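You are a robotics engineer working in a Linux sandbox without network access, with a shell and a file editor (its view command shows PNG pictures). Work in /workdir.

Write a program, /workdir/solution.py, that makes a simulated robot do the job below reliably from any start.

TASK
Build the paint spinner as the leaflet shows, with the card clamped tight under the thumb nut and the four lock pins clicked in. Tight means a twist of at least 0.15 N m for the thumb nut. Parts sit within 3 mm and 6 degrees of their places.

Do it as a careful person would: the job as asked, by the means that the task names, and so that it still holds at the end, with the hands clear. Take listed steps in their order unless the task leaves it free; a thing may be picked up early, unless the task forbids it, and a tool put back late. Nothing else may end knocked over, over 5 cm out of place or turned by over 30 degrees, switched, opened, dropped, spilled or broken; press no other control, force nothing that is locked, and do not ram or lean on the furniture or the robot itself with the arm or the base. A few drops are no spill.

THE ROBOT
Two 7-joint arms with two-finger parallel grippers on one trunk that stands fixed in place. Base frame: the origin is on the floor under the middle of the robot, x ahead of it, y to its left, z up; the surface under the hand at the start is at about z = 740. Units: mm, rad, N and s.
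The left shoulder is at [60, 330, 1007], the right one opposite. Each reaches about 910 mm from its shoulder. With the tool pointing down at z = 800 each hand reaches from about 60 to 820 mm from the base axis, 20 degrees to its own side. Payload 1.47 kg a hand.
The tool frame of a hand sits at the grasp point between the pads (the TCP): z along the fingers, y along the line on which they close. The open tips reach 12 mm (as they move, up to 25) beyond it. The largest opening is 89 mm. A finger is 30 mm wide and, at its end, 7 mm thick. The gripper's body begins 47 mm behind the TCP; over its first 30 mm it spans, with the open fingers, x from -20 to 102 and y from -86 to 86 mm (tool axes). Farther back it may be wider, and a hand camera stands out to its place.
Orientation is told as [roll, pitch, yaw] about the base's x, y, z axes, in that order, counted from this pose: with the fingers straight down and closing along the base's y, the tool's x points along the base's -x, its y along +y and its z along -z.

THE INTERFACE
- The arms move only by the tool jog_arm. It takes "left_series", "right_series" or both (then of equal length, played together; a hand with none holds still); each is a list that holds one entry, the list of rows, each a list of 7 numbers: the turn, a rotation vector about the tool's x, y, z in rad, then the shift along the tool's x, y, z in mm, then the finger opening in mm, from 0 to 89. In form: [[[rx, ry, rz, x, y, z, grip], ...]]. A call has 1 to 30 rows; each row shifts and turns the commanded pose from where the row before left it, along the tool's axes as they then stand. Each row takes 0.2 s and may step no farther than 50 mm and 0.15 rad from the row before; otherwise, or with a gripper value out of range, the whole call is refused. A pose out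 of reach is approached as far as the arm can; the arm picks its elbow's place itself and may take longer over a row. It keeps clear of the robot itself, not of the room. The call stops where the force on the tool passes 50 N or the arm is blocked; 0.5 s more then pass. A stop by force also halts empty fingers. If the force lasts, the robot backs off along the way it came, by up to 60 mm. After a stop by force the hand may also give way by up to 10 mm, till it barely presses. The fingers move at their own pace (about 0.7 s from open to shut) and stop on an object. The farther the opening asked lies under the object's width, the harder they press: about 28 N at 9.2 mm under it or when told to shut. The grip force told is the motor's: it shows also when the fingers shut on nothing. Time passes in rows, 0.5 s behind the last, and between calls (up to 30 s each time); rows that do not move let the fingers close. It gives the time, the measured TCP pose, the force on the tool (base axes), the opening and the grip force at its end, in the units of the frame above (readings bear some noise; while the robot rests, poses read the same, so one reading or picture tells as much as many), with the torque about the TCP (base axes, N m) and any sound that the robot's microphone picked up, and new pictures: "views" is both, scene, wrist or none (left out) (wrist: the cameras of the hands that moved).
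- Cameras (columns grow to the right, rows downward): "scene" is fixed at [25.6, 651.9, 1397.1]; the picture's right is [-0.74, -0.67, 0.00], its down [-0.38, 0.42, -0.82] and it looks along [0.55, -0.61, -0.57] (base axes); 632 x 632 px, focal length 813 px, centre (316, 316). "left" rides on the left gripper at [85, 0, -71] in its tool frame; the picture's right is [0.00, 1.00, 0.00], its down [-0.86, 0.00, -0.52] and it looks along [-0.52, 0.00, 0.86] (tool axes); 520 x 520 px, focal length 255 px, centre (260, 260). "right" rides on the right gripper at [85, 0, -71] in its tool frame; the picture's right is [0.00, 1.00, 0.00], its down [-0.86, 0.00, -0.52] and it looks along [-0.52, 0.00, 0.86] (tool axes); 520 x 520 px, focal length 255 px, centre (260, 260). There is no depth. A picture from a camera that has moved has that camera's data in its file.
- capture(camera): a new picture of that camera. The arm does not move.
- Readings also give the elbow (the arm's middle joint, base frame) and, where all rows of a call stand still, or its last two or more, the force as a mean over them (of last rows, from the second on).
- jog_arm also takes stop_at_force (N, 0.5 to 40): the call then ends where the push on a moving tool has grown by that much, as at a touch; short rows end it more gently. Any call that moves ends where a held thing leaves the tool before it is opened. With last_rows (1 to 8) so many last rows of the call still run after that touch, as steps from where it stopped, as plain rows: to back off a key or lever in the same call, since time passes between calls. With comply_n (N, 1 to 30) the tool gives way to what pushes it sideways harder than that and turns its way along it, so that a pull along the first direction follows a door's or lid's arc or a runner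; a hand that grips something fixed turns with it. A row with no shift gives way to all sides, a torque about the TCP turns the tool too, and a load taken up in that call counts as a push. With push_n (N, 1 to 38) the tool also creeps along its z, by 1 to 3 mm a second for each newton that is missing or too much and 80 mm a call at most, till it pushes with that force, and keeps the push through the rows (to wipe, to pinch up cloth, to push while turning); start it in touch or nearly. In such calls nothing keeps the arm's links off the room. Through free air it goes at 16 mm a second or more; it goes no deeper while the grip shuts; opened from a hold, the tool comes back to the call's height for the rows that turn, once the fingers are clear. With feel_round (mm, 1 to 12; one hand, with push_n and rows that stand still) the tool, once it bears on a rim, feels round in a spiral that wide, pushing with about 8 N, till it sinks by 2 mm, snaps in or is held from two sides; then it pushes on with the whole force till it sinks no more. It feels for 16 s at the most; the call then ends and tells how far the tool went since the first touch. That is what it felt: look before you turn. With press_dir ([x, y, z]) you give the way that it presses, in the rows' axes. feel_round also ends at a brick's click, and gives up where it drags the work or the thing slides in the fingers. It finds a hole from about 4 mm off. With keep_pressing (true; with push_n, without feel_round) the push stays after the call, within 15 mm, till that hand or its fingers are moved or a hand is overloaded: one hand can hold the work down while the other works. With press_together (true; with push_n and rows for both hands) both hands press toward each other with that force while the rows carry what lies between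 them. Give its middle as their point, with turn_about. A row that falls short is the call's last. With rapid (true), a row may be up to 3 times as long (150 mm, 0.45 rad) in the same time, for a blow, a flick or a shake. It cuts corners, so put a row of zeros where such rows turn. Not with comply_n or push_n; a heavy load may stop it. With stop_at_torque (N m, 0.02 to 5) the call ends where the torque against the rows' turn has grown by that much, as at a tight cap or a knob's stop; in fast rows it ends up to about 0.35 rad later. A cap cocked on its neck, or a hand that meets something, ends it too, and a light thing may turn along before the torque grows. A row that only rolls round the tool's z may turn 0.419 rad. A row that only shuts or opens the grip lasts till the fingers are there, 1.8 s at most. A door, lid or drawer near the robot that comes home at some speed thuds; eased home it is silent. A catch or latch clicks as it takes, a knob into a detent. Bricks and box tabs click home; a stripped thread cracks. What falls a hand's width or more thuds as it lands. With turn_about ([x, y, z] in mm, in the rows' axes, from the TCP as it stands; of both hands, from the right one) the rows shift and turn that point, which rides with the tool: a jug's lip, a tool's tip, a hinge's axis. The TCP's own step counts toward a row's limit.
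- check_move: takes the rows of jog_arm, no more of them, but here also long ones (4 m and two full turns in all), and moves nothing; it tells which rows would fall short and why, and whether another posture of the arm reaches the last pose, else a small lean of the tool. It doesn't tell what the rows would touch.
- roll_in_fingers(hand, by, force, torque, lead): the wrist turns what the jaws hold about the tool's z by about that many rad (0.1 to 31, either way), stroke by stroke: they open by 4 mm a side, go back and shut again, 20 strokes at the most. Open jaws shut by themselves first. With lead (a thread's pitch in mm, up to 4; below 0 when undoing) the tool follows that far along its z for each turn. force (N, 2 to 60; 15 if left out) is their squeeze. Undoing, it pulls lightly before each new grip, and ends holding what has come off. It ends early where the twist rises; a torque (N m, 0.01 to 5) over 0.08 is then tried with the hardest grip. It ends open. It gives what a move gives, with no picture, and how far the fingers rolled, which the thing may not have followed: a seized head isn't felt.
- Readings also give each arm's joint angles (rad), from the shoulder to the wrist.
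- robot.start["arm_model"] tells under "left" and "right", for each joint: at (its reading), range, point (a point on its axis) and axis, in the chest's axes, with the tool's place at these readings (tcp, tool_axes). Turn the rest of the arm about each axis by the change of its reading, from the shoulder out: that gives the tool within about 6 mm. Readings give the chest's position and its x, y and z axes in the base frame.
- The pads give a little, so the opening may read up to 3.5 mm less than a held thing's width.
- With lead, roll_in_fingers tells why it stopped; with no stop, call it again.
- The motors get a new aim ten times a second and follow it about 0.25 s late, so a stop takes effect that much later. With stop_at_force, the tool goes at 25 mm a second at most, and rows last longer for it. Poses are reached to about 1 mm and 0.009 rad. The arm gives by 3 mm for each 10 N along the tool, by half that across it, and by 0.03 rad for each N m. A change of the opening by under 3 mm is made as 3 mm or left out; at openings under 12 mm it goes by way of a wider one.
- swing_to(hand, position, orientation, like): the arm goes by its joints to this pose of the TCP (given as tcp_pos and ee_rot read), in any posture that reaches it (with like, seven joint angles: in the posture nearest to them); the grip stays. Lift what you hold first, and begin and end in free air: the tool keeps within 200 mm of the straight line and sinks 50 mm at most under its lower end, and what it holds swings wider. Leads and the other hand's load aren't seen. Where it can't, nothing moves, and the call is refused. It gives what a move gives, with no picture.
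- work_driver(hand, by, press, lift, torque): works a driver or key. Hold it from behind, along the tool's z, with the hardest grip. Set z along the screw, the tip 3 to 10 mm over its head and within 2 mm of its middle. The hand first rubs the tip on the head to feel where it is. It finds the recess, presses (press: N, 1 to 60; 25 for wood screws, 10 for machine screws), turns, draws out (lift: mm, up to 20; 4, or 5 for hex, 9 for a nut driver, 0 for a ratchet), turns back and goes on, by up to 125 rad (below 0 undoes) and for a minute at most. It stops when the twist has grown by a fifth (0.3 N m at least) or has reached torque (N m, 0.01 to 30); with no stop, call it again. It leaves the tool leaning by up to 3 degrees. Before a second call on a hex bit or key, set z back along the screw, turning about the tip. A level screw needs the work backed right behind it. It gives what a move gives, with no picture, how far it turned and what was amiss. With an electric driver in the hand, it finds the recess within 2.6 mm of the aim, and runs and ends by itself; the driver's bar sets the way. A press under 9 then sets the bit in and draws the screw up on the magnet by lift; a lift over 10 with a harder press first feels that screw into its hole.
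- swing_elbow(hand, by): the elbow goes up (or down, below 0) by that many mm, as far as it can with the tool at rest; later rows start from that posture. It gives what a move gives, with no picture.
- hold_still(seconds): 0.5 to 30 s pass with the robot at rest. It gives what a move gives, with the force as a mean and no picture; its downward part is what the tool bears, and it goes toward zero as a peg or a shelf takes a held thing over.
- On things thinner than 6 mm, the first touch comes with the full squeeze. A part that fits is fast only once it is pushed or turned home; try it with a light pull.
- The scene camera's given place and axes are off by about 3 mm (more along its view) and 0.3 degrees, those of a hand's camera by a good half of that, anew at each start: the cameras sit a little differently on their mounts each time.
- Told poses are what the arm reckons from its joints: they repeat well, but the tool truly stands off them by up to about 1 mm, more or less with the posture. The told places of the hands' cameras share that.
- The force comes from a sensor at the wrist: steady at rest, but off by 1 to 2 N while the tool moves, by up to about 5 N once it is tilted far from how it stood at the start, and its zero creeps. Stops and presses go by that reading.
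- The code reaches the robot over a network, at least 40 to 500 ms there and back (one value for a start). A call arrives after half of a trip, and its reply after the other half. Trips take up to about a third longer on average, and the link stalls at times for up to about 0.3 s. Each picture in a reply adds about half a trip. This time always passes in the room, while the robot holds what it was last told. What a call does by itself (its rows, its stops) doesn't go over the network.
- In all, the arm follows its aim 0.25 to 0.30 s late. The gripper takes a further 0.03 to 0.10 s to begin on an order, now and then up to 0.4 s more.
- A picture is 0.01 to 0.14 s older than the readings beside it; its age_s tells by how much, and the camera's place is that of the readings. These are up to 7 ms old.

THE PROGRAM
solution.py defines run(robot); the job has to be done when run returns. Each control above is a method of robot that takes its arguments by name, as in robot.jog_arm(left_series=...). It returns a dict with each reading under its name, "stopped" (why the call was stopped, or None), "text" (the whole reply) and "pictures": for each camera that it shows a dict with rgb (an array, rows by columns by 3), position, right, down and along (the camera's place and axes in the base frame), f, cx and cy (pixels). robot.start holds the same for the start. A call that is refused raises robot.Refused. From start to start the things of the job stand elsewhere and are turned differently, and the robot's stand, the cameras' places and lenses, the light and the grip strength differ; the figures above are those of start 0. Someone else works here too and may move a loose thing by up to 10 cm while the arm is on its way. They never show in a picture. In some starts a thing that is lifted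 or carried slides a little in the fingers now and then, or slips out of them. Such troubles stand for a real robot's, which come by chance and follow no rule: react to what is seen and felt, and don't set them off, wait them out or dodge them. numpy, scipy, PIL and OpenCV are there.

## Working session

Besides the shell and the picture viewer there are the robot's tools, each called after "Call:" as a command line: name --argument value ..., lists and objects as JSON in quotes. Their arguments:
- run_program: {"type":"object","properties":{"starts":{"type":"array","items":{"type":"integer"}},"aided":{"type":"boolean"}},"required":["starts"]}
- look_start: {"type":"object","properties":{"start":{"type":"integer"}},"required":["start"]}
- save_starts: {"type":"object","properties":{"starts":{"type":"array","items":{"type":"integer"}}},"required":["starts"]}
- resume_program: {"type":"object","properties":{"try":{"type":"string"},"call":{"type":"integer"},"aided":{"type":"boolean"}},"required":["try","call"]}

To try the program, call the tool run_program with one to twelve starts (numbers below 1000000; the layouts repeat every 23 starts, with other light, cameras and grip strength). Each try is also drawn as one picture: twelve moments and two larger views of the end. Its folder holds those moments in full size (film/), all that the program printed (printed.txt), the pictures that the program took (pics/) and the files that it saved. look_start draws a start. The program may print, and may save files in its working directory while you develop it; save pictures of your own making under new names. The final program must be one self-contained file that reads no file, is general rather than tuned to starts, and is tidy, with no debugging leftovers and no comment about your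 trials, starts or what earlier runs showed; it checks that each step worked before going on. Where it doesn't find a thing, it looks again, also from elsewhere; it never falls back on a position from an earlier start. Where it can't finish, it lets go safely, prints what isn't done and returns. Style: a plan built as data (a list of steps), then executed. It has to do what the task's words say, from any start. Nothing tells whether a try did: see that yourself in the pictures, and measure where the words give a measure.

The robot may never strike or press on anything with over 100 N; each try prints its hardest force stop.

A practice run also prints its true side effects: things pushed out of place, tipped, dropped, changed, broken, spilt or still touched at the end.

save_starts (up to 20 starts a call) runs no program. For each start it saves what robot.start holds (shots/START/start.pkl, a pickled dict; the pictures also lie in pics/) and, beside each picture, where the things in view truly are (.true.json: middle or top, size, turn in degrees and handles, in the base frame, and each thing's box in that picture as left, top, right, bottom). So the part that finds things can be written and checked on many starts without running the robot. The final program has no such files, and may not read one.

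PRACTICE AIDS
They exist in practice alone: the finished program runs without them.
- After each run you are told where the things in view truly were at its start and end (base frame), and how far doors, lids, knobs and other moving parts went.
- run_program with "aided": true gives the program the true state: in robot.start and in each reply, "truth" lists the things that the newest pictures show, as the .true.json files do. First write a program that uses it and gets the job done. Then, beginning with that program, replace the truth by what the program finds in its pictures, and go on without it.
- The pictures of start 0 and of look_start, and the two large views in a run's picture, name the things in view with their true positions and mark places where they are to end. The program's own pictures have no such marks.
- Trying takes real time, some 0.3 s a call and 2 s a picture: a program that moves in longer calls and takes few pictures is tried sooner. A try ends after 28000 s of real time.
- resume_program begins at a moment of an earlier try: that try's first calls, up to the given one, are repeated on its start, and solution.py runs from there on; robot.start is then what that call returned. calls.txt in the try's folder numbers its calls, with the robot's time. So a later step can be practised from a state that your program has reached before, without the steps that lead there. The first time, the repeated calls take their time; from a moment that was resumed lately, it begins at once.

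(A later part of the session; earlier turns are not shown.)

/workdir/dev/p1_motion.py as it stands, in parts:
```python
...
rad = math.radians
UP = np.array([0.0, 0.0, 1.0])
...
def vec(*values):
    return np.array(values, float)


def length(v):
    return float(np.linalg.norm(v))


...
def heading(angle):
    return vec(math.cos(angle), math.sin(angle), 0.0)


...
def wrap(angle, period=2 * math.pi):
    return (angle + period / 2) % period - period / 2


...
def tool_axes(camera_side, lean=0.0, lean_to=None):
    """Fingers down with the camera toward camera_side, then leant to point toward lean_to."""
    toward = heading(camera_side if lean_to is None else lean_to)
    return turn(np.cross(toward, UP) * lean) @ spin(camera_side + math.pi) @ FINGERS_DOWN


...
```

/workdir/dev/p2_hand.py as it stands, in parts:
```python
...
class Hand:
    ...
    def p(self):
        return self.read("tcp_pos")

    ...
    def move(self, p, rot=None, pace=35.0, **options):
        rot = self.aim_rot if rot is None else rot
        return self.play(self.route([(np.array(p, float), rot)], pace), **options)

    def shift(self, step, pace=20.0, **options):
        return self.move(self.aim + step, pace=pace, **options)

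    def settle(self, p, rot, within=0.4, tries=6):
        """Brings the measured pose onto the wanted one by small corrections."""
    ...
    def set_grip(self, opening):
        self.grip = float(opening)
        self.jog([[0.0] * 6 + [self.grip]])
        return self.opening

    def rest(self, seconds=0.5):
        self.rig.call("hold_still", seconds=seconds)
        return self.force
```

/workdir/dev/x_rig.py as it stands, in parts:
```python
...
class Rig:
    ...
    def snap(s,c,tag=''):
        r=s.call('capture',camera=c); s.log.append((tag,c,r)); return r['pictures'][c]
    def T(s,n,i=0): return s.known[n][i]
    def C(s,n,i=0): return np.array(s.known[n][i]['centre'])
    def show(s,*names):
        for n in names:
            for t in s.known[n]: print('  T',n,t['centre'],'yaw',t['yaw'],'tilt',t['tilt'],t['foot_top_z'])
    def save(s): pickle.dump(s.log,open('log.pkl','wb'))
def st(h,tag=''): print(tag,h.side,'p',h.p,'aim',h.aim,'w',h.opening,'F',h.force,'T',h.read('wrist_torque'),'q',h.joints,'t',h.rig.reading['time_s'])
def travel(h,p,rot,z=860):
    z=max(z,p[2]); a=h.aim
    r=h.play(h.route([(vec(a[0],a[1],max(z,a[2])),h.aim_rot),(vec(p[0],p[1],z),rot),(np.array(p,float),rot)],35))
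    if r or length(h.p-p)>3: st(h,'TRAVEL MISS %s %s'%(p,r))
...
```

```bash
cd /workdir && cat dev/x_rig.py dev/mk.sh dev/vt.py dev/mont.py dev/showlog.py; cat dev/e4.py
```

```text
import pickle
np.set_printoptions(precision=2, suppress=True, linewidth=160)
class Rig:
    def __init__(s, robot):
        s.robot=robot; s.reading=dict(robot.start); s.reading.setdefault('arm_model',MODEL0)
        s.hands={h:Hand(s,h) for h in SIDES}; s.log=[]; s.known={}
        for h in s.hands.values():
            h.grip=0. if h.read('gripper_force')>10 else min(89.,round(h.opening+0.2))
        s.note(s.reading)
    def note(s,r):
        new={}
        for t in r.get('truth') or []: new.setdefault(t['name'],[]).append(t)
        s.known.update(new)
    def call(s,name,**k):
        r=getattr(s.robot,name)(**k); s.reading.update(r); s.note(r)
        extra=[l for l in r['text'].split('\n') if not l.startswith(('left_','right_','time_s','chest','left joints','right joints','pictures'))]
        if extra and name!='capture': print('   [%s %.1f]'%(name,s.reading['time_s']),' | '.join(extra)[:400])
        return r
    def snap(s,c,tag=''):
        r=s.call('capture',camera=c); s.log.append((tag,c,r)); return r['pictures'][c]
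    def T(s,n,i=0): return s.known[n][i]
    def C(s,n,i=0): return np.array(s.known[n][i]['centre'])
    def show(s,*names):
        for n in names:
            for t in s.known[n]: print('  T',n,t['centre'],'yaw',t['yaw'],'tilt',t['tilt'],t['foot_top_z'])
    def save(s): pickle.dump(s.log,open('log.pkl','wb'))
def st(h,tag=''): print(tag,h.side,'p',h.p,'aim',h.aim,'w',h.opening,'F',h.force,'T',h.read('wrist_torque'),'q',h.joints,'t',h.rig.reading['time_s'])
def travel(h,p,rot,z=860):
    z=max(z,p[2]); a=h.aim
    r=h.play(h.route([(vec(a[0],a[1],max(z,a[2])),h.aim_rot),(vec(p[0],p[1],z),rot),(np.array(p,float),rot)],35))
    if r or length(h.p-p)>3: st(h,'TRAVEL MISS %s %s'%(p,r))
def flat_axes(azimuth, dip, camera_left):
    """closing axis in the vertical plane; camera to the left or right of the approach"""
    return tool_axes(azimuth+(math.pi/2 if camera_left else -math.pi/2), math.pi/2-dip, azimuth)
#!/bin/bash
cd /workdir; cat dev/p1_motion.py dev/p2_hand.py dev/model0.py dev/x_rig.py dev/$1 > solution.py; python3 -c "import ast;ast.parse(open('solution.py').read())"
import numpy as np, cv2, json, pickle
from PIL import Image
np.set_printoptions(precision=2, suppress=True, linewidth=160)
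def load(path):
    d=json.load(open(path[:-4]+'.json')); d={k:(np.array(v) if isinstance(v,list) else v) for k,v in d.items()}
    d['rgb']=np.array(Image.open(path).convert('RGB')); return d
def proj(c,P):
    P=np.asarray(P,float)-c['position']; z=P@c['along']
    return np.stack([c['cx']+c['f']*(P@c['right'])/z, c['cy']+c['f']*(P@c['down'])/z],-1)
def ray(c,u,v):
    return c['along']+c['right']*(u-c['cx'])/c['f']+c['down']*(v-c['cy'])/c['f']
def onz(c,u,v,z):
    d=ray(c,u,v); return c['position']+d*(z-c['position'][2])/d[2]
def rect(c,o,ex,ey,half,res,grid=10,gamma=1.0,halfy=None):
    halfy=halfy or half
    a=np.arange(-half,half+1e-6,res); b=np.arange(-halfy,halfy+1e-6,res); X,Y=np.meshgrid(a,-b)
    P=np.array(o)+X[...,None]*np.array(ex)+Y[...,None]*np.array(ey)
    uv=proj(c,P).astype(np.float32)-0.5
    im=cv2.remap(c['rgb'],uv[...,0],uv[...,1],cv2.INTER_CUBIC)
    im=(255*(im/255.)**gamma).astype(np.uint8)
    if grid:
        ov=im.copy()
        for g in np.arange(-(half//grid)*grid,half+1,grid):
            k=int(round((g+half)/res)); cv2.line(ov,(k,0),(k,len(b)),(255,255,255),1); cv2.putText(im,f'{g:.0f}',(k+1,10),0,0.33,(0,0,0),1);cv2.putText(ov,f'{g:.0f}',(k+1,10),0,0.33,(0,0,0),1)
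        for g in np.arange(-(halfy//grid)*grid,halfy+1,grid):
            k=int(round((halfy-g)/res)); cv2.line(ov,(0,k),(len(a),k),(255,255,255),1); cv2.putText(im,f'{g:.0f}',(1,k-1),0,0.33,(0,0,0),1); cv2.putText(ov,f'{g:.0f}',(1,k-1),0,0.33,(0,0,0),1)
        im=cv2.addWeighted(im,0.7,ov,0.3,0)
    return im
def top(c,o,yaw,half,res,**k):
    a=np.radians(yaw); return rect(c,o,[np.cos(a),np.sin(a),0],[-np.sin(a),np.cos(a),0],half,res,**k)
import sys
from PIL import Image, ImageDraw
def mont(files,out,cols=3,size=None,crop=None,labels=None):
    ims=[]
    for f in files:
        im=Image.open(f).convert('RGB') if isinstance(f,str) else Image.fromarray(f)
        if crop: im=im.crop(crop)
        if size: im=im.resize((size,int(size*im.size[1]/im.size[0])),Image.LANCZOS)
        ims.append(im)
    w=max(i.size[0] for i in ims); h=max(i.size[1] for i in ims)
    rows=(len(ims)+cols-1)//cols
    W=Image.new('RGB',(w*min(cols,len(ims)),h*rows))
    for i,im in enumerate(ims):
        W.paste(im,((i%cols)*w,(i//cols)*h))
        t=labels[i] if labels else (files[i].split('/')[-1] if isinstance(files[i],str) else str(i))
        ImageDraw.Draw(W).text(((i%cols)*w+3,(i//cols)*h+3),t,fill=(255,255,0),stroke_width=1,stroke_fill=(0,0,0))
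    W.save(out)
if __name__=='__main__':
    mont(sys.argv[3:],'/workdir/tmp/a.png',int(sys.argv[1]),int(sys.argv[2]) or None)
import sys,pickle; sys.path.insert(0,'/workdir/dev')
from mont import mont
L=pickle.load(open(f'/workdir/runs/{sys.argv[1]}/log.pkl','rb'))
sel=sys.argv[4:] 
L=[l for l in L if l[0] and (not sel or l[0] in sel or l[0]+':'+l[1] in sel)]
mont([r['pictures'][c]['rgb'] for t,c,r in L],'/workdir/tmp/a.png',int(sys.argv[2]),int(sys.argv[3]),labels=[l[0]+':'+l[1] for l in L])
def run(robot):
    g=Rig(robot); L,R=g.hands['left'],g.hands['right']
    rot=tool_axes(0.3)
    travel(L,vec(620,130,790),rot)
    for w in (89,60,30,15,0):
        L.set_grip(w); L.move(vec(620,130,740+tip_reach(w)+5)); L.rest()
        L.shift(-10*UP,pace=1.0,stop_at_force=2.0); st(L,'touch %d: tip %.2f model %.2f'%(w,L.p[2]-740,tip_reach(w)))
        L.move(vec(620,130,790))
    L.set_grip(60)
    # base
    c=g.C('spinner base'); yaw=rad(g.T('spinner base')['yaw'])
    rot=tool_axes(yaw,rad(12)); tip=vec(c[0],c[1],740+22+5); p=tip-rot[:,2]*24
    travel(L,p+30*UP,rot); L.move(p,pace=10); L.set_grip(0); st(L,'base grip')
    L.shift(25*UP); rot2=tool_axes(0,rad(12)); W=vec(620,60,0); p2=vec(W[0],W[1],767)-rot2[:,2]*24
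    L.move(p2+25*UP,rot2,pace=20); L.move(p2+3*UP,pace=10); st(L,'above'); L.shift(-8*UP,pace=1,stop_at_force=5); st(L,'down'); L.set_grip(60); L.shift(40*UP); g.snap('left','base')
    g.show('spinner base')
    W=g.C('spinner base'); byaw=rad(g.T('spinner base')['yaw'])
    # tub
    c=g.C('drip tub'); yaw=rad(g.T('drip tub')['yaw']); yaw=wrap(yaw,math.pi/2)
    # wall toward the robot; closing radial; camera to the side
    L.set_grip(30)
    rot=tool_axes(yaw-math.pi/2); p=c+63*heading(yaw+math.pi); p[2]=740+30-18+24
    travel(L,p+40*UP,rot); g.snap('left','tub pre'); L.move(p,pace=10); L.set_grip(0); st(L,'tub grip'); g.snap('left','tub gripped')
    L.shift(30*UP); L.rest(); st(L,'tub lifted'); g.snap('left','tub held'); g.show('drip tub')
    rot=tool_axes(byaw-math.pi/2); p=W+63*heading(byaw+math.pi); p[2]=740+12+24+62
    travel(L,p,rot,z=850); g.snap('left','tub high'); g.show('drip tub','spinner base')
    p[2]=740+12+24+38; L.settle(p,rot); g.snap('left','tub low'); g.show('drip tub','spinner base')
    L.shift(-20*UP,pace=1.5,stop_at_force=4); st(L,'tub down'); g.snap('left','tub down'); g.show('drip tub','spinner base')
    L.set_grip(16); L.shift(60*UP); g.snap('left','tub done'); g.show('drip tub','spinner base')
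    travel(L,vec(450,330,900),tool_axes(0))
    # bearing
    R.set_grip(45); c=g.C('thrust bearing'); rot=tool_axes(math.pi/2); p=vec(c[0],c[1],740+2+24.5)
    travel(R,p+30*UP,rot); g.snap('right','bearing pre'); R.move(p,pace=10); R.set_grip(0); st(R,'bearing grip'); R.shift(30*UP); g.snap('right','bearing held')
    p=vec(W[0],W[1],740+56+3+2+24.5); travel(R,p,rot); R.settle(p,rot); g.snap('right','bearing hover'); g.show('thrust bearing')
    R.shift(-30*UP,pace=1.5,stop_at_force=4); st(R,'bearing down'); g.snap('right','bearing down'); R.set_grip(36); R.shift(50*UP); g.snap('right','bearing done'); g.show('thrust bearing','drip tub','spinner base')
    travel(R,vec(450,-330,900),tool_axes(0))
    # platter
    L.set_grip(35); rot=tool_axes(0); c=g.C('spinner platter'); travel(L,vec(c[0],c[1],830),rot); g.snap('left','platter pre'); c=g.C('spinner platter')
    p=vec(c[0],c[1],740+16+3+24.5); L.move(p+30*UP); L.move(p,pace=10); L.set_grip(0); st(L,'platter grip'); L.shift(30*UP); L.rest(); st(L,'lifted'); g.snap('left','platter held')
    p=vec(W[0],W[1],740+56+3+19+24.5); travel(L,p,rot); L.settle(p,rot); g.snap('left','platter hover'); g.show('spinner platter')
    L.shift(-20*UP,pace=1.5,stop_at_force=4); st(L,'platter down'); g.snap('left','platter down'); L.set_grip(30); L.shift(50*UP); g.snap('left','platter done'); g.show('spinner platter','thrust bearing','drip tub','spinner base')
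    travel(L,vec(450,330,900),tool_axes(0))
    g.snap('scene'); g.save()
```

```bash
cd /workdir && cat dev/e5.py dev/e6.py dev/e7.py dev/e9.py dev/e10.py; cat shots/0/pics/000_scene.true.json | head -c 3000
```

```text
def run(robot):
    g=Rig(robot); L,R=g.hands['left'],g.hands['right']
    g.snap('scene'); W=g.C('spinner base'); c=g.C('spin card'); az=rad(g.T('spin card')['yaw']+180)
    az=rad(70); az=rad(g.T('spin card')['yaw']+180)
    d=heading(az); w=20.; R.set_grip(w)
    def pose(edge,dip,depth,w):
        rot=flat_axes(az,dip,False); z=rot[:,2]; n=math.sin(dip)*d+math.cos(dip)*UP
        return edge+z*(depth-tip_reach(w))+n*w/2,rot
    edge=vec(c[0],c[1],758)-51.5*d
    p,rot=pose(edge-1.5*UP,rad(34),13,w)
    print(R.chain.posture(p,rot))
    travel(R,p-25*d+15*UP,rot); st(R,'pre'); R.move(p-22*d,pace=10,stop_at_force=3); R.settle(p-22*d,rot); g.snap('right','pre')
    travel(L,vec(c[0]+20,c[1]+130,860),tool_axes(rad(90)+0.3)); g.snap('left','pre')
    R.move(p,pace=4,stop_at_force=3); st(R,'in'); g.snap('right','in'); g.show('spin card','card rest')
    poses=[]
    for t in np.linspace(0.1,1,10):
        hgt=-1.5+t*26; a=math.asin(max(hgt,0)/75.5)
        poses.append(pose(edge+hgt*UP+d*75.5*(1-math.cos(a)),rad(34-15*t),13,w))
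    R.play(poses); st(R,'scooped'); g.snap('right','scooped'); g.show('spin card','card rest')
    R.set_grip(0); st(R,'shut'); g.snap('right','shut'); g.snap('left','shut'); g.show('spin card','card rest')
    R.shift(30*UP); rot=flat_axes(az,rad(10),False); R.move(R.aim+20*UP,rot); g.snap('left','held'); g.snap('right','held');  g.show('spin card','card rest')
    off=R.rot.T@(g.C('spin card')-R.p); print('off',off)
    travel(L,vec(W[0],W[1]+70,880),tool_axes(rad(90)))
    az2=rad(90); rot=flat_axes(az2,rad(10),False); p=vec(W[0],W[1],740+78+8)-rot@off
    R.move(R.aim+(p[2]+10-R.aim[2])*UP); R.move(p+10*UP,rot,pace=20); R.settle(p,rot); st(R,'hover'); g.snap('left','hover'); g.snap('right','hover'); g.snap('scene','hover'); g.show('spin card','spinner platter')
    R.shift(-17*UP,pace=1.5,stop_at_force=2); st(R,'down'); g.snap('left','down'); g.snap('right','down'); g.show('spin card','spinner platter')
    R.set_grip(13); g.show('spin card'); R.shift(-30*heading(az2),pace=4); g.snap('left','done'); g.show('spin card','spinner platter','spinner base')
    R.shift(-30*heading(az2)+60*UP)
    g.save()
def run(robot):
    g=Rig(robot); L,R=g.hands['left'],g.hands['right']
    g.snap('scene'); W=g.C('spinner base'); c=g.C('spin card')
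    az=rad(g.T('spin card')['yaw']+180)
    d=heading(az); w=20.; R.set_grip(w)
    def pose(edge,dip,depth,w):
        rot=flat_axes(az,dip,False); z=rot[:,2]; n=math.sin(dip)*d+math.cos(dip)*UP
        return edge+z*(depth-tip_reach(w))+n*w/2,rot
    edge=vec(c[0],c[1],758)-51.5*d
    p,rot=pose(edge-1.0*UP,rad(34),16,w)
    travel(R,p-25*d+15*UP,rot); R.move(p-22*d,pace=10,stop_at_force=3); R.settle(p-22*d,rot)
    R.move(p,pace=4,stop_at_force=3); st(R,'in'); g.snap('right','in'); g.show('spin card','card rest')
    R.set_grip(0); st(R,'shut'); g.snap('right','shut'); g.show('spin card','card rest')
    p0=R.aim
    for i in range(1,5):
        R.move(p0+7*i*UP,flat_axes(az,rad(34-4*i),False),pace=4); st(R,'up'); g.snap('right','up%d'%i); g.show('spin card','card rest')
    R.shift(30*UP); rot=flat_axes(az,rad(10),False); R.move(R.aim+20*UP,rot); g.snap('right','held');  g.show('spin card','card rest')
    off=R.rot.T@(g.C('spin card')-R.p); print('off',off)
    R.rest(10); g.snap('right'); off=R.rot.T@(g.C('spin card')-R.p); print('off',off)
    g.save()
def run(robot):
    g=Rig(robot); L,R=g.hands['left'],g.hands['right']
    g.snap('scene'); W=g.C('spinner base')
    R.shift(100*UP); travel(R,vec(600,-480,900),tool_axes(0),900)
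    c=g.C('thumb nut'); L.set_grip(55); rot=tool_axes(0); p=vec(c[0],c[1],740+3+25)
    travel(L,p+30*UP,rot,880); g.snap('left','nut pre'); L.move(p,pace=10); L.set_grip(0); st(L,'nut grip'); L.shift(40*UP); g.snap('left','nut held'); g.show('thumb nut')
    off=L.rot.T@(g.C('thumb nut')-L.p); print(off)
    rot=tool_axes(rad(60)); p=vec(W[0],W[1],740+78+3+3+25); travel(L,p,rot,880); L.settle(p,rot); g.snap('left','nut hover'); g.show('thumb nut','spinner platter')
    L.shift(-10*UP,pace=1,stop_at_force=3); st(L,'nut down'); g.snap('left','nut down'); g.show('thumb nut','spinner platter')
    for i in range(2):
        r=g.call('roll_in_fingers',hand='left',by=6.0,lead=1.75); st(L,'rolled'); g.snap('left','rolled'); g.show('thumb nut','spinner platter','spin card','spinner base')
    g.save()
def run(robot):
    g=Rig(robot); L,R=g.hands['left'],g.hands['right']
    g.snap('scene'); W=g.C('spinner base'); st(L)
    L.set_grip(39)
    def roll(a,**k):
        n=math.ceil(abs(a)/k.pop('step',0.4)); rot=L.aim_rot
        return L.play([(L.aim,rot@spin(a*i/n)) for i in range(1,n+1)],**k)
    roll(L.joints[6]-2.7); st(L)
    R.set_grip(0); az=rad(90); d=heading(az); dip=rad(16); rot=flat_axes(az,dip,False); n=math.sin(dip)*d+math.cos(dip)*UP
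    corner=vec(W[0],W[1],801.5)-44.5*d
    p=corner+6.5*n-24.3*rot[:,2]
    travel(R,p-50*d+15*UP,rot,900); R.move(p+4*UP,pace=10,stop_at_force=4); R.settle(p+4*UP,rot); st(R,'above'); R.rest(); f0=R.force
    z=841.5; home=L.aim_rot
    for i in range(10):
        L.settle(vec(620,60,z),home,within=0.5); L.set_grip(0); t0=L.read('wrist_torque'); st(L,'gripped')
        R.shift(-8*UP,pace=1,stop_at_force=2); print('touch',R.p-p,R.force-f0); R.shift(-2*UP); R.rest(); print('press',R.p-p,R.force-f0); g.snap('right'); g.show('thumb nut','spinner platter','spin card')
        r=roll(5.4,stop_at_torque=0.08); st(L,'turned'); print('    dT',L.read('wrist_torque')-t0,'R F',R.force-f0)
        g.show('thumb nut','spinner platter','spin card')
        if r: break
        R.move(p+4*UP)
        L.set_grip(39); roll(-5.4); z-=1.5
    g.snap('scene','end'); g.snap('right','end'); g.snap('left','end'); g.show('thumb nut','spinner platter','spin card','spinner base')
    g.save()
def run(robot):
    g=Rig(robot); L,R=g.hands['left'],g.hands['right']
    g.snap('scene'); W=g.C('spinner base'); st(L); st(R)
    def roll(a,**k):
        n=math.ceil(abs(a)/k.pop('step',0.4)); rot=L.aim_rot
        return L.play([(L.aim,rot@spin(a*i/n)) for i in range(1,n+1)],**k)
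    R.shift(4*UP); L.set_grip(39); roll(-3.); L.settle(L.aim,L.aim_rot); L.rest(); t0=L.read('wrist_torque'); f0=R.force; L.set_grip(0); st(L)
    L.shift(-4*UP,pace=1); L.rest(); st(L)
    R.shift(-8*UP,pace=1,stop_at_force=2); R.shift(-5*UP,pace=1); R.rest(); print('hold',R.force-f0); st(L)
    for i in range(14):
        roll(0.06); L.rest(); print(i,'yaw %.1f'%math.degrees(L.read('ee_rot')[2]),'T',L.read('wrist_torque')-t0,'F',L.force,'R',R.force-f0,'w',L.opening,[ (g.T(n)['yaw'],g.T(n)['tilt']) for n in ('thumb nut','spinner platter','spin card','spinner base')])
        if abs((L.read('wrist_torque')-t0)[2])>0.45: break
    L.set_grip(39); R.shift(8*UP); g.snap('left','end'); g.show('thumb nut','spinner platter','spin card','spinner base')
    R.shift(-50*heading(rad(90))+20*UP); L.shift(60*UP)
    g.save()
{"time_s": 0.0, "things": [{"name": "spinner base", "centre": [703.0, -13.0, 768.0], "size": [120.0, 120.0, 56.0], "yaw": -8.0, "tilt": 0, "foot_top_z": [740.0, 796.0], "box": [236, 285, 321, 343]}, {"name": "drip tub", "centre": [736.0, 238.0, 755.0], "size": [137.0, 137.0, 30.0], "yaw": -9.0, "tilt": 0, "foot_top_z": [740.0, 770.0], "box": [44, 331, 191, 429]}, {"name": "thrust bearing", "centre": [594.0, -88.0, 745.0], "size": [24.0, 24.0, 10.0], "yaw": -36.0, "tilt": 0, "foot_top_z": [740.0, 750.0], "box": [363, 316, 380, 331]}, {"name": "spinner platter", "centre": [525.0, 309.0, 757.0], "size": [100.0, 100.0, 34.0], "yaw": 142.0, "tilt": 0, "foot_top_z": [740.0, 774.0], "box": [136, 466, 233, 541]}, {"name": "spin card", "centre": [536.0, -204.0, 759.0], "size": [103.0, 103.0, 2.0], "yaw": -71.0, "tilt": 0, "foot_top_z": [758.0, 759.0], "box": [418, 277, 491, 318]}, {"name": "splash collar", "centre": [743.0, -207.0, 759.0], "size": [137.0, 137.0, 39.0], "yaw":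 -75.0, "tilt": 0, "foot_top_z": [740.0, 779.0], "box": [290, 220, 401, 285]}, {"name": "thumb nut", "centre": [425.0, -183.0, 747.0], "size": [32.0, 32.0, 15.0], "yaw": -18.0, "tilt": 0, "foot_top_z": [740.0, 755.0], "box": [500, 329, 526, 352]}, {"name": "lock pin", "centre": [597.0, -41.0, 747.0], "size": [14.0, 14.0, 22.0], "yaw": 59.0, "tilt": 90, "foot_top_z": [740.0, 754.0], "box": [340, 330, 358, 341]}, {"name": "lock pin", "centre": [804.0, 14.0, 747.0], "size": [14.0, 14.0, 22.0], "yaw": -4.0, "tilt": 90, "foot_top_z": [740.0, 754.0], "box": [211, 292, 225, 304]}, {"name": "lock pin", "centre": [611.0, -310.0, 747.0], "size": [14.0, 14.0, 22.0], "yaw": 108.0, "tilt": 90, "foot_top_z": [740.0, 754.0], "box": [448, 251, 458, 263]}, {"name": "lock pin", "centre": [499.0, 202.0, 747.0], "size": [14.0, 14.0, 22.0], "yaw": -105.0, "tilt": 90, "foot_top_z": [740.0, 754.0], "box": [262, 459, 283, 474]}, {"name": "platter rest", "centre": [505.0, 125.0, 749.0], "size": [70.0, 70.0, 18.0], "yaw": -90.0, "tilt": 0, "foot_top_z": [740.0, 758.0], "box": [287, 408, 346, 453]}, {"name": "card rest", "centre": [536.0, -204.0, 749.0], "size": [48.0, 60.0, 18.0], "yaw": -71.0, "tilt": 0, "foot_top_z": [740.0, 758.0], "box": [429, 295, 471, 321]}, {"name": "pin holder", "centre": [505.0, -50.0, 748.0], "size": [145.0, 40.0, 16.0], "yaw": -90.0, "tilt": 0, "foot_top_z": [740.0, 756.0], "box": [359, 326, 451, 397]}]}
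```

View /workdir/start0/pics/000_scene.png

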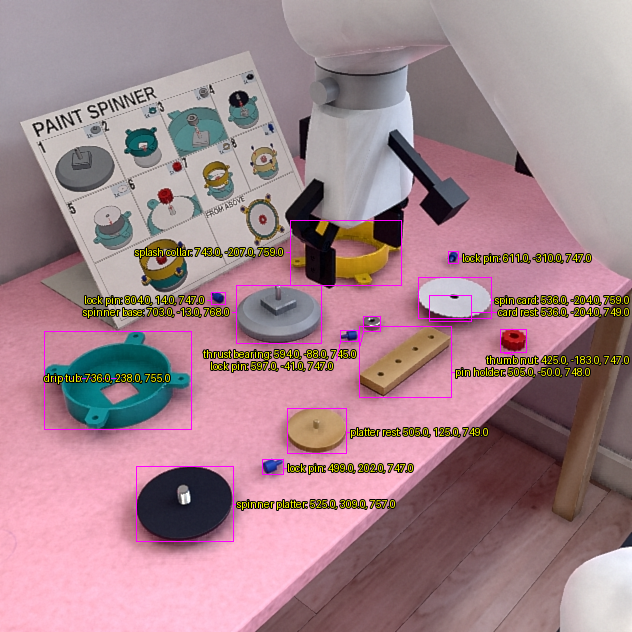

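```bash
cd /workdir && cat > dev/e11.py <<'EOF'
def run(robot):
    g=Rig(robot); L,R=g.hands['left'],g.hands['right']
    g.snap('scene'); W=g.C('spinner base'); st(L); st(R)
    L.shift(40*UP); travel(L,vec(450,330,920),tool_axes(0),920)
    R.shift(100*UP); travel(R,vec(640,-250,900),tool_axes(0),900); g.snap('right','look'); g.snap('scene')
    g.show('splash collar','drip tub','spinner base')
    c=g.C('splash collar'); yaw=wrap(rad(g.T('splash collar')['yaw']),math.pi/2); tyaw=wrap(rad(g.T('drip tub')['yaw']),math.pi/2)
    R.set_grip(30)
    rot=tool_axes(yaw+math.pi/2); p=c+63.5*heading(yaw+math.pi); p[2]=740+39-18+24.5
    travel(R,p+40*UP,rot,880); g.snap('right','pre'); R.settle(p+25*UP,rot); R.move(p,pace=10); R.set_grip(0); st(R,'collar grip'); g.snap('right','gripped'); g.show('splash collar')
    R.shift(30*UP); R.rest(); st(R,'lifted'); g.snap('right','held'); g.show('splash collar')
    off=R.rot.T@(g.C('splash collar')-R.p); print('off',off)
    rot=tool_axes(tyaw+math.pi/2); W=g.C('drip tub'); p=vec(W[0],W[1],740+48+19.5+40)-rot@off
    travel(R,p,rot,885); g.snap('right','high'); g.show('splash collar','drip tub')
    p[2]-=32; R.settle(p,rot); g.snap('right','low'); g.snap('scene','low'); g.show('splash collar','drip tub')
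    R.shift(-12*UP,pace=1.,stop_at_force=4); st(R,'down'); g.snap('right','down'); g.show('splash collar','drip tub')
    R.set_grip(16); R.shift(60*UP); g.snap('right','done'); g.show('splash collar','drip tub','spinner base')
    travel(R,vec(500,-330,900),tool_axes(0),900)
    travel(L,vec(620,60,900),tool_axes(0),900); g.snap('left','top'); 
    travel(L,vec(499,202,830),tool_axes(rad(75)),900); g.snap('left','pin'); g.show('lock pin')
    g.save()
EOF
dev/mk.sh e11.py
```

```text
(no output)
```

Call:
resume_program --try "013_start0" --call 309 --aided true

```text
start 0: the program ran to its end; ended at 470 s after 43 calls; force stops 0; side effects: none; picture: runs/014_start0/film.png
truly, at the start (base frame, mm): spinner base middle [703.0, -13.0, 768.0], turned -8.0 degrees; drip tub middle [736.0, 238.0, 755.0], turned -9.0 degrees; thrust bearing middle [594.0, -88.0, 745.0], turned -36.0 degrees; spinner platter middle [525.0, 309.0, 757.0], turned 142.0 degrees; spin card middle [536.0, -204.0, 759.0], turned -71.0 degrees; splash collar middle [743.0, -207.0, 759.0], turned -75.0 degrees; thumb nut middle [425.0, -183.0, 747.0], turned -18.0 degrees; lock pin middle [597.0, -41.0, 747.0], turned 59.0 degrees; lock pin middle [804.0, 14.0, 747.0], turned -4.0 degrees; lock pin middle [611.0, -310.0, 747.0], turned 108.0 degrees; lock pin middle [499.0, 202.0, 747.0], turned -105.0 degrees; platter rest middle [505.0, 125.0, 749.0], turned -90.0 degrees; card rest middle [536.0, -204.0, 749.0], turned -71.0 degrees; pin holder middle [505.0, -50.0, 748.0], turned -90.0 degrees
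truly, at the end (base frame, mm): spinner base middle [620.0, 61.0, 768.0], turned 0.0 degrees; drip tub middle [621.0, 61.0, 777.0], turned 0.0 degrees; spinner platter middle [620.0, 61.0, 801.0], turned 148.0 degrees; spin card middle [621.0, 62.0, 802.0], turned -82.0 degrees; splash collar middle [621.0, 61.0, 806.0], turned -89.0 degrees; thumb nut middle [620.0, 61.0, 810.0], turned 29.0 degrees; lock pin middle [804.0, 14.0, 747.0], turned -4.0 degrees; lock pin middle [611.0, -310.0, 747.0], turned 108.0 degrees; lock pin middle [499.0, 202.0, 747.0], turned -105.0 degrees; platter rest middle [505.0, 125.0, 749.0], turned -90.0 degrees; card rest middle [536.0, -204.0, 749.0], turned -71.0 degrees; pin holder middle [505.0, -50.0, 748.0], turned -90.0 degrees
 left p [620.6  59.4 890.6] aim [620.6  59.4 890.6] w 39.2 F [ 0.4  0.  -0.4] T [0.01 0.05 0.01] q [ 0.26  0.61  0.26  1.44 -0.17  1.13 -0.52] t 419.5
 right p [620.2 -55.3 837.1] aim [620.2 -55.3 837.1] w 0.0 F [-0.4 -0.1 -0.7] T [ 0.1  -0.01 -0.07] q [ 0.36  0.8  -0.33  1.7   1.64  1.46 -0.88] t 419.5
  T splash collar [743.0, -207.0, 759.0] yaw -75.0 tilt 0 [740.0, 779.0]
  T drip tub [620.0, 61.0, 777.0] yaw 0.0 tilt 0 [762.0, 792.0]
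  T spinner base [620.0, 61.0, 768.0] yaw 0.0 tilt 0 [740.0, 796.0]
collar grip right p [ 681.3 -223.1  785.4] aim [ 681.66 -223.44  785.5 ] w 5.2 F [-0.7  0.6  0.4] T [-0.08 -0.12  0.  ] q [ 0.47  0.8  -0.4   1.48  0.35  0.94 -1.86] t 442.7
  T splash collar [743.0, -206.0, 760.0] yaw -75.0 tilt 0 [740.0, 779.0]
lifted right p [ 680.9 -223.6  815.5] aim [ 681.66 -223.44  815.5 ] w 5.2 F [-0.5  0.1 -0.2] T [-0.02 -0.03  0.  ] q [ 0.47  0.75 -0.41  1.46  0.33  1.   -1.84] t 444.8
  T splash collar [742.0, -207.0, 789.0] yaw -75.0 tilt 0 [770.0, 809.0]
off [ 0.41 63.45 26.18]
  T splash collar [619.0, 61.0, 847.0] yaw -89.0 tilt 0 [828.0, 867.0]
  T drip tub [620.0, 61.0, 777.0] yaw 0.0 tilt 0 [762.0, 792.0]
  T splash collar [620.0, 61.0, 815.0] yaw -89.0 tilt 1 [794.0, 835.0]
  T drip tub [620.0, 61.0, 777.0] yaw 0.0 tilt 0 [762.0, 792.0]
   [jog_arm 457.3] stopped in row 12 (right hand): the force on the tool changed by as much as was asked; the commanded pose now lies on the row's line, as far along as the tool got
down right p [557.2  60.8 832.3] aim [557.2  60.8 832.3] w 5.2 F [-1.   0.3  0.6] T [-0.02 -0.18 -0.01] q [ 0.95  0.73 -0.39  1.45  0.31  1.03 -1.08] t 457.3
  T splash collar [621.0, 61.0, 807.0] yaw -89.0 tilt 0 [787.0, 826.0]
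  T drip tub [621.0, 61.0, 777.0] yaw 0.0 tilt 0 [762.0, 792.0]
  T splash collar [621.0, 61.0, 806.0] yaw -89.0 tilt 0 [787.0, 826.0]
  T drip tub [621.0, 61.0, 777.0] yaw 0.0 tilt 0 [762.0, 792.0]
  T spinner base [620.0, 61.0, 768.0] yaw 0.0 tilt 0 [740.0, 796.0]
  T lock pin [804.0, 14.0, 747.0] yaw -4.0 tilt 90 [740.0, 754.0]
  T lock pin [611.0, -310.0, 747.0] yaw 108.0 tilt 90 [740.0, 754.0]
  T lock pin [499.0, 202.0, 747.0] yaw -105.0 tilt 90 [740.0, 754.0]
```

```bash
cd /workdir && python3 dev/showlog.py 014_start0 3 520 pre held high low down done top pin; tail -3 runs/014_start0/calls.txt | cut -c1-200
```

```text
350 466.6 s capture
351 470.0 s jog_arm
352 470.1 s capture
```

View /workdir/tmp/a.png

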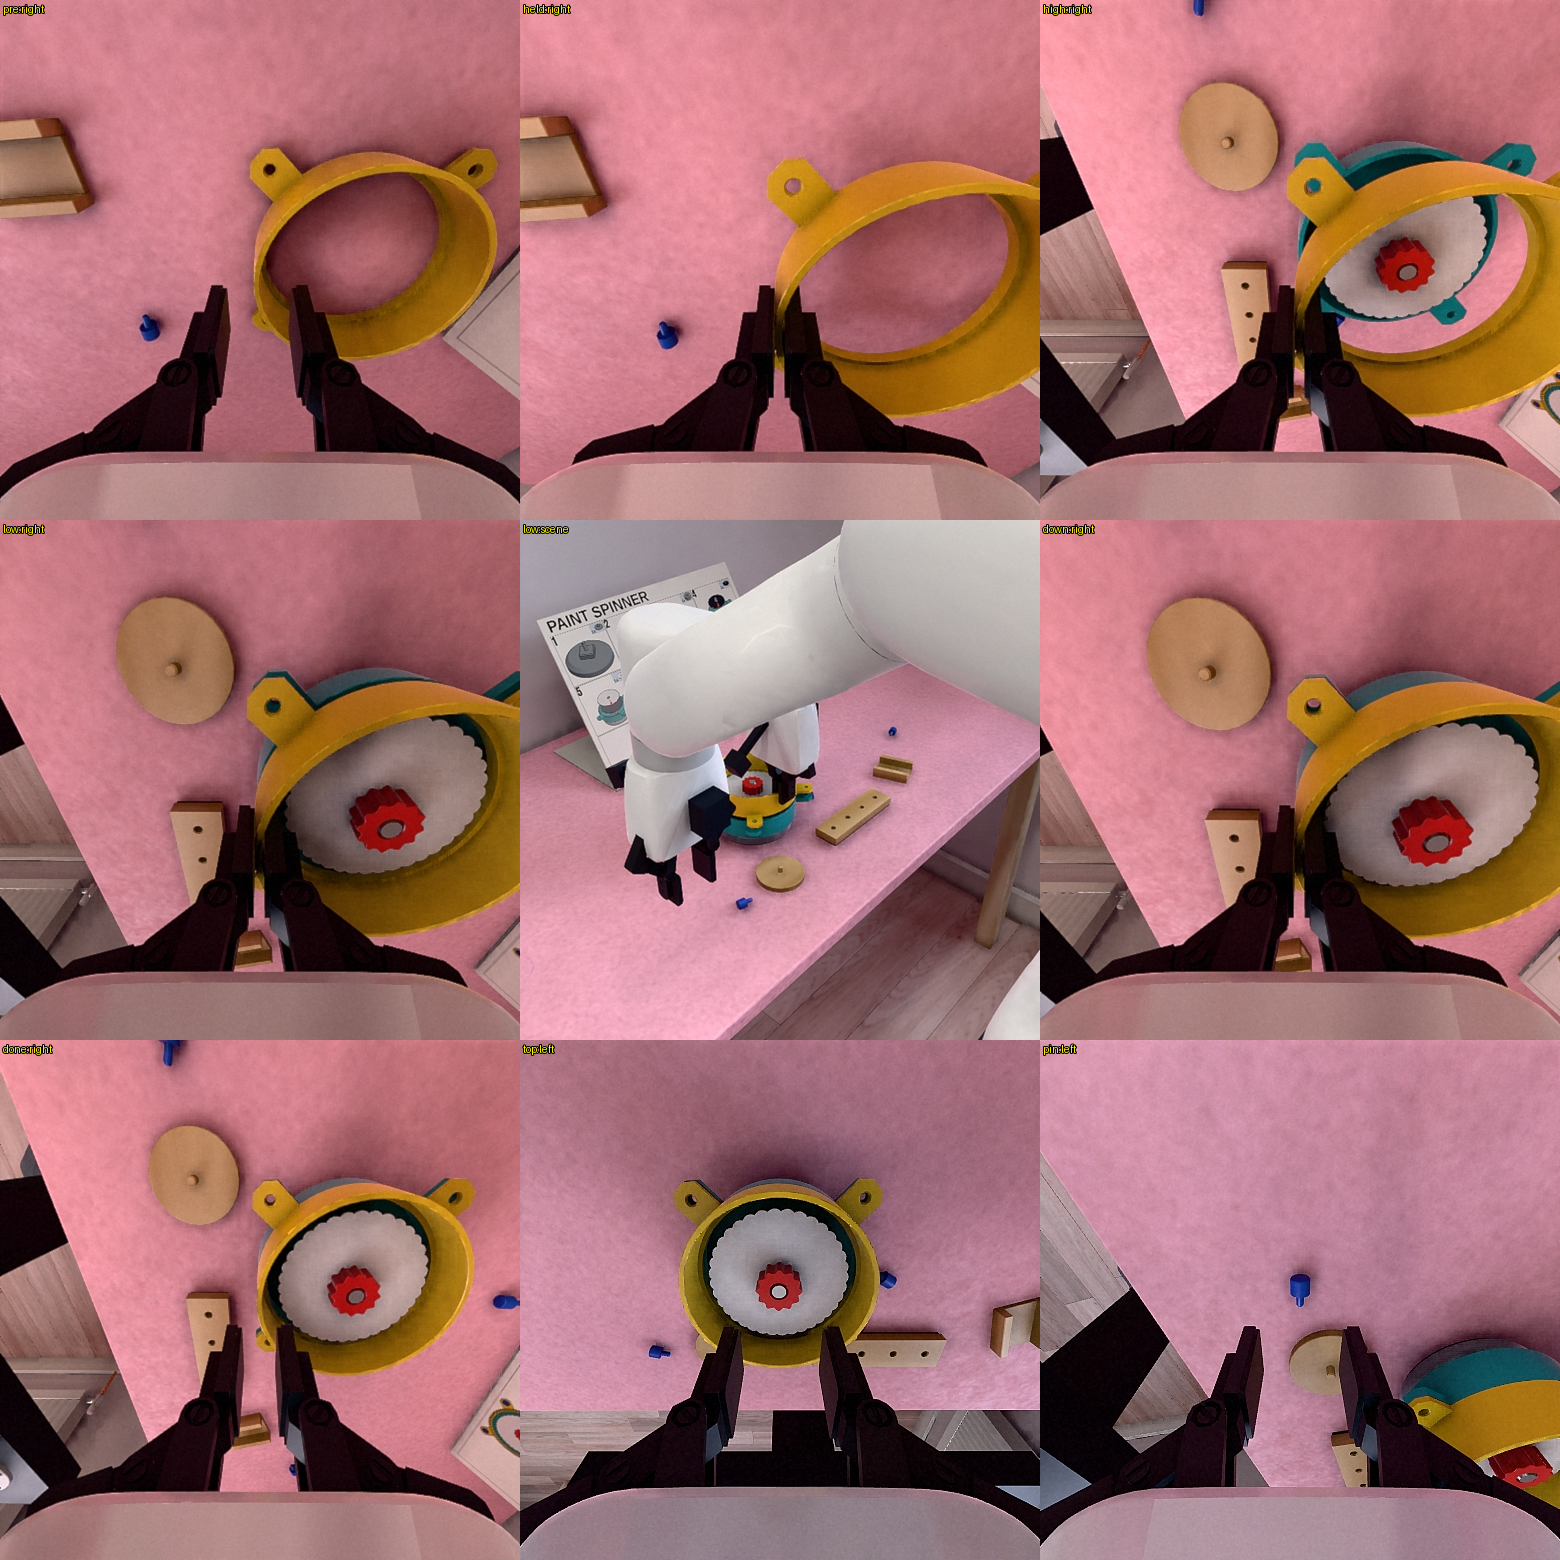

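```bash
cd /workdir && cat > dev/e12.py <<'EOF'
def run(robot):
    g=Rig(robot); L,R=g.hands['left'],g.hands['right']
    g.snap('left'); g.snap('scene'); W=g.C('splash collar'); 
    t=min(g.known['lock pin'],key=lambda t:length(np.array(t['centre'][:2])-(499,202))); c=np.array(t['centre']); yaw=rad(t['yaw']); u=heading(yaw)
    L.set_grip(22); rot=tool_axes(yaw+math.pi); p=c+17*u; p[2]=742+25
    L.settle(p+25*UP,rot); g.snap('left','pre'); L.move(p,pace=8); L.settle(p,rot); g.snap('left','around'); L.set_grip(0); st(L,'pin grip'); g.snap('left','gripped')
    L.shift(40*UP); g.snap('left','held'); g.show('lock pin')
    H=vec(480,0,930); u=vec(0,1,-1)/2**.5
    ra=tool_axes(rad(-90),rad(45)); pa=H+u*28-ra[:,2]*20   # H = top face of the head
    rb=tool_axes(0,rad(45),rad(90)); pb=H+u*(9-25)+5*rb[:,0]
    travel(L,pa,ra,900); L.settle(pa,ra); st(L,'offer')
    R.set_grip(28); travel(R,pb-40*u,rb,900); R.settle(pb-25*u,rb); st(R,'near'); g.snap('left','near'); g.snap('right','near'); g.snap('scene','near'); g.show('lock pin')
    R.move(pb,pace=5,stop_at_force=4); R.settle(pb,rb); g.snap('left','around'); g.snap('right','around2'); R.set_grip(0); st(R,'take'); st(L); g.snap('right','taken')
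    L.set_grip(16); L.shift(-30*ra[:,2]); g.snap('right','own'); g.snap('left','own'); g.show('lock pin')
    travel(L,vec(450,330,930),tool_axes(0),930)
    az=rad(-135+0.5); hole=W+80*heading(az); rot=tool_axes(az); p=hole+5*heading(az); p[2]=797+3+13+25
    travel(R,p+20*UP,rot,890); g.snap('right','high'); R.settle(p,rot); g.snap('right','hover'); g.show('lock pin','splash collar'); st(R,'hover')
    g.save()
EOF
dev/mk.sh e12.py
```

```text
(no output)
```

Call:
resume_program --try "014_start0" --call 352 --aided true

```text
start 0: the program ran to its end; ended at 520 s after 53 calls; force stops 0; side effects: none; picture: runs/015_start0/film.png
truly, at the start (base frame, mm): spinner base middle [703.0, -13.0, 768.0], turned -8.0 degrees; drip tub middle [736.0, 238.0, 755.0], turned -9.0 degrees; thrust bearing middle [594.0, -88.0, 745.0], turned -36.0 degrees; spinner platter middle [525.0, 309.0, 757.0], turned 142.0 degrees; spin card middle [536.0, -204.0, 759.0], turned -71.0 degrees; splash collar middle [743.0, -207.0, 759.0], turned -75.0 degrees; thumb nut middle [425.0, -183.0, 747.0], turned -18.0 degrees; lock pin middle [597.0, -41.0, 747.0], turned 59.0 degrees; lock pin middle [804.0, 14.0, 747.0], turned -4.0 degrees; lock pin middle [611.0, -310.0, 747.0], turned 108.0 degrees; lock pin middle [499.0, 202.0, 747.0], turned -105.0 degrees; platter rest middle [505.0, 125.0, 749.0], turned -90.0 degrees; card rest middle [536.0, -204.0, 749.0], turned -71.0 degrees; pin holder middle [505.0, -50.0, 748.0], turned -90.0 degrees
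truly, at the end (base frame, mm): spinner base middle [620.0, 61.0, 768.0], turned 0.0 degrees; drip tub middle [621.0, 61.0, 777.0], turned 0.0 degrees; spinner platter middle [620.0, 61.0, 801.0], turned 148.0 degrees; spin card middle [621.0, 62.0, 802.0], turned -82.0 degrees; splash collar middle [621.0, 61.0, 806.0], turned -89.0 degrees; thumb nut middle [620.0, 61.0, 810.0], turned 29.0 degrees; lock pin middle [597.0, -41.0, 747.0], turned 59.0 degrees; lock pin middle [804.0, 14.0, 747.0], turned -4.0 degrees; lock pin middle [611.0, -310.0, 747.0], turned 108.0 degrees; lock pin middle [477.0, 297.0, 747.0], turned -179.0 degrees; pin holder middle [505.0, -50.0, 748.0], turned -90.0 degrees; platter rest middle [505.0, 125.0, 749.0], turned -90.0 degrees; card rest middle [536.0, -204.0, 749.0], turned -71.0 degrees; spinner leaflet middle [946.0, -50.0, 873.0], turned -89.0 degrees
pin grip left p [494.6 185.5 766.3] aim [494.88 186.24 766.37] w 0.0 F [-0.2 -0.4 -0.2] T [ 0.07 -0.04  0.  ] q [ 0.3   0.32  0.02  2.29 -0.01  0.53  1.64] t 480.9
  T lock pin [597.0, -41.0, 747.0] yaw 59.0 tilt 90 [740.0, 754.0]
  T lock pin [804.0, 14.0, 747.0] yaw -4.0 tilt 90 [740.0, 754.0]
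  T lock pin [611.0, -310.0, 747.0] yaw 108.0 tilt 90 [740.0, 754.0]
  T lock pin [477.0, 297.0, 747.0] yaw -179.0 tilt 90 [738.0, 756.0]
offer left p [479.5  34.4 923.7] aim [480.28  34.95 923.4 ] w 0.0 F [ 0.4 -0.5 -0.3] T [ 0.05  0.02 -0.07] q [ 0.29  0.07  0.1   2.25  1.09  0.82 -1.97] t 494.1
near right p [485.2 -29.2 958.9] aim [485.   -28.99 958.99] w 28.0 F [-0.4 -0.2  0. ] T [ 0.01 -0.03 -0.04] q [ 1.16  0.05 -0.79  2.19  1.06  0.9  -0.32] t 498.9
  T lock pin [597.0, -41.0, 747.0] yaw 59.0 tilt 90 [740.0, 754.0]
  T lock pin [804.0, 14.0, 747.0] yaw -4.0 tilt 90 [740.0, 754.0]
  T lock pin [611.0, -310.0, 747.0] yaw 108.0 tilt 90 [740.0, 754.0]
  T lock pin [477.0, 297.0, 747.0] yaw -179.0 tilt 90 [738.0, 756.0]
take right p [485.1 -11.4 940.7] aim [485.   -11.31 941.31] w 0.0 F [-0.5 -0.1 -0.1] T [ 0.01 -0.05 -0.06] q [ 1.27  0.13 -0.88  2.18  1.16  0.9  -0.37] t 503.1
 left p [479.6  34.3 923.9] aim [480.28  34.95 923.4 ] w 0.0 F [-0.1 -0.2 -0.3] T [ 0.   -0.03 -0.01] q [ 0.29  0.07  0.1   2.25  1.09  0.82 -1.97] t 503.1
  T lock pin [597.0, -41.0, 747.0] yaw 59.0 tilt 90 [740.0, 754.0]
  T lock pin [804.0, 14.0, 747.0] yaw -4.0 tilt 90 [740.0, 754.0]
  T lock pin [611.0, -310.0, 747.0] yaw 108.0 tilt 90 [740.0, 754.0]
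  T lock pin [477.0, 297.0, 747.0] yaw -179.0 tilt 90 [738.0, 756.0]
  T lock pin [597.0, -41.0, 747.0] yaw 59.0 tilt 90 [740.0, 754.0]
  T lock pin [804.0, 14.0, 747.0] yaw -4.0 tilt 90 [740.0, 754.0]
  T lock pin [611.0, -310.0, 747.0] yaw 108.0 tilt 90 [740.0, 754.0]
  T lock pin [477.0, 297.0, 747.0] yaw -179.0 tilt 90 [738.0, 756.0]
  T splash collar [621.0, 61.0, 806.0] yaw -89.0 tilt 0 [787.0, 826.0]
hover right p [561.5   0.1 838.2] aim [561.31   0.47 837.58] w 0.0 F [-1.1  0.5  0.2] T [-0.07 -0.17  0.  ] q [ 1.37  0.91 -1.09  1.59  0.86  1.18  2.44] t 520.3
```

```bash
cd /workdir && python3 dev/showlog.py 015_start0 3 420 pre around gripped held near:scene near:right
```

```text
(no output)
```

View /workdir/tmp/a.png

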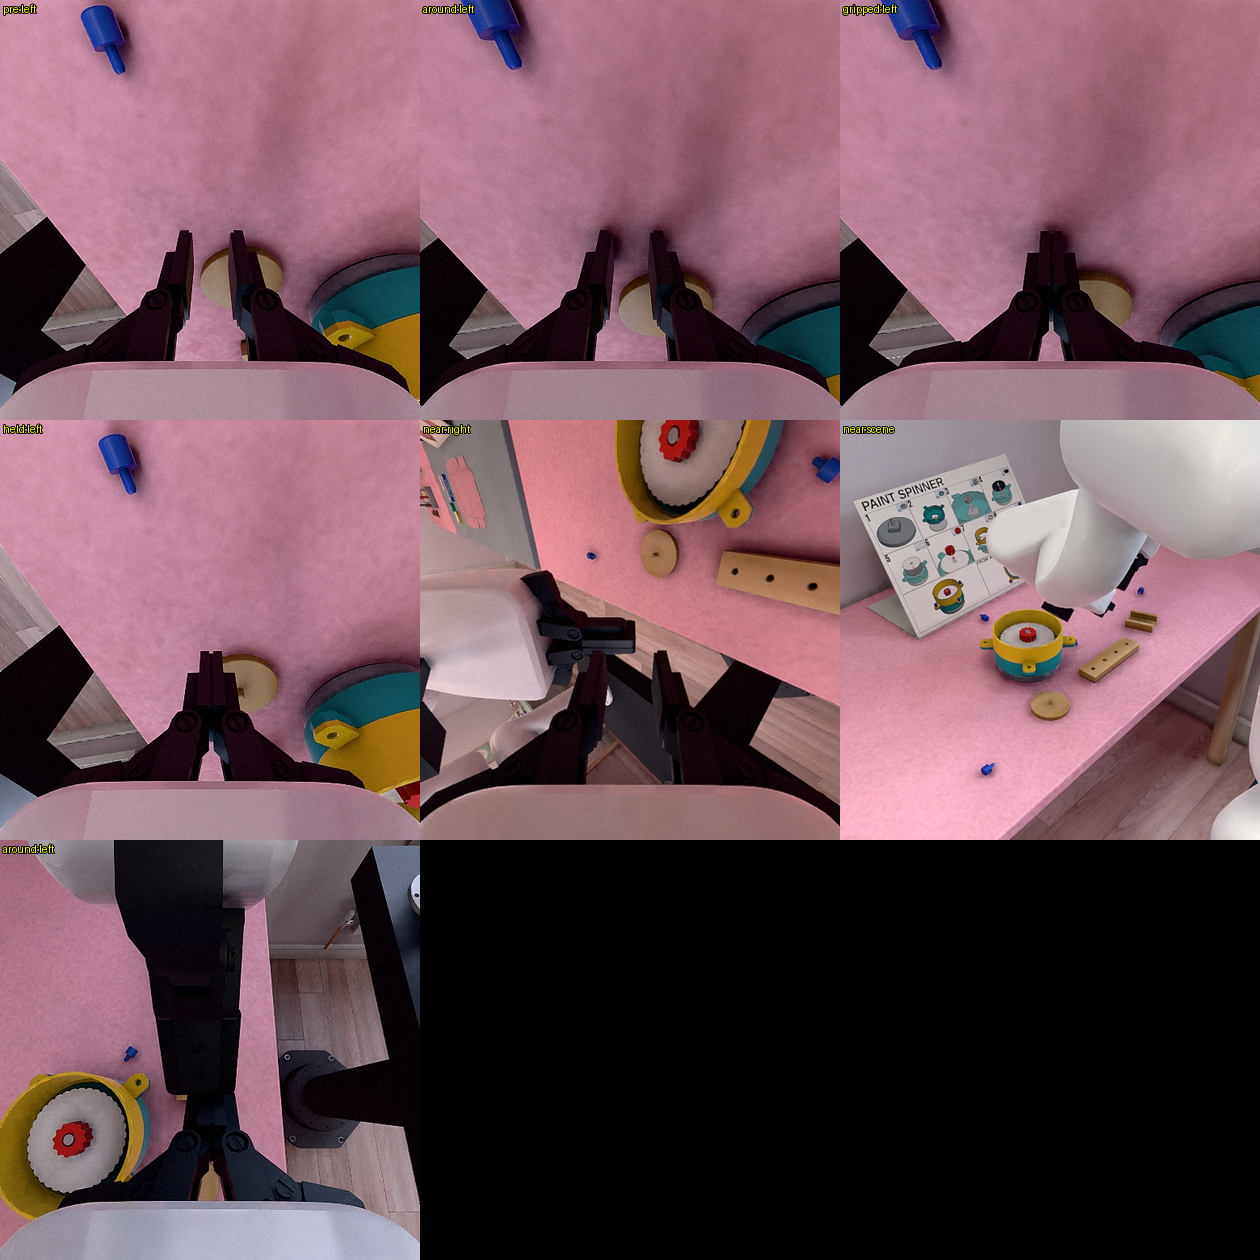

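```bash
cd /workdir && python3 dev/mont.py 3 520 shots/0/pics/000_left.png shots/0/pics/000_right.png shots/4/pics/000_left.png shots/4/pics/000_right.png shots/14/pics/000_left.png shots/14/pics/000_right.png; cat shots/4/pics/000_left.json
```

```text
{"position": [396.5, 625.9, 1074.9], "right": [-0.006, 1.0, 0.001], "down": [0.856, 0.0046, 0.5169], "along": [0.5169, 0.004, -0.856], "f": 254.8, "cx": 260.0, "cy": 260.0, "age_s": 0.026}
```

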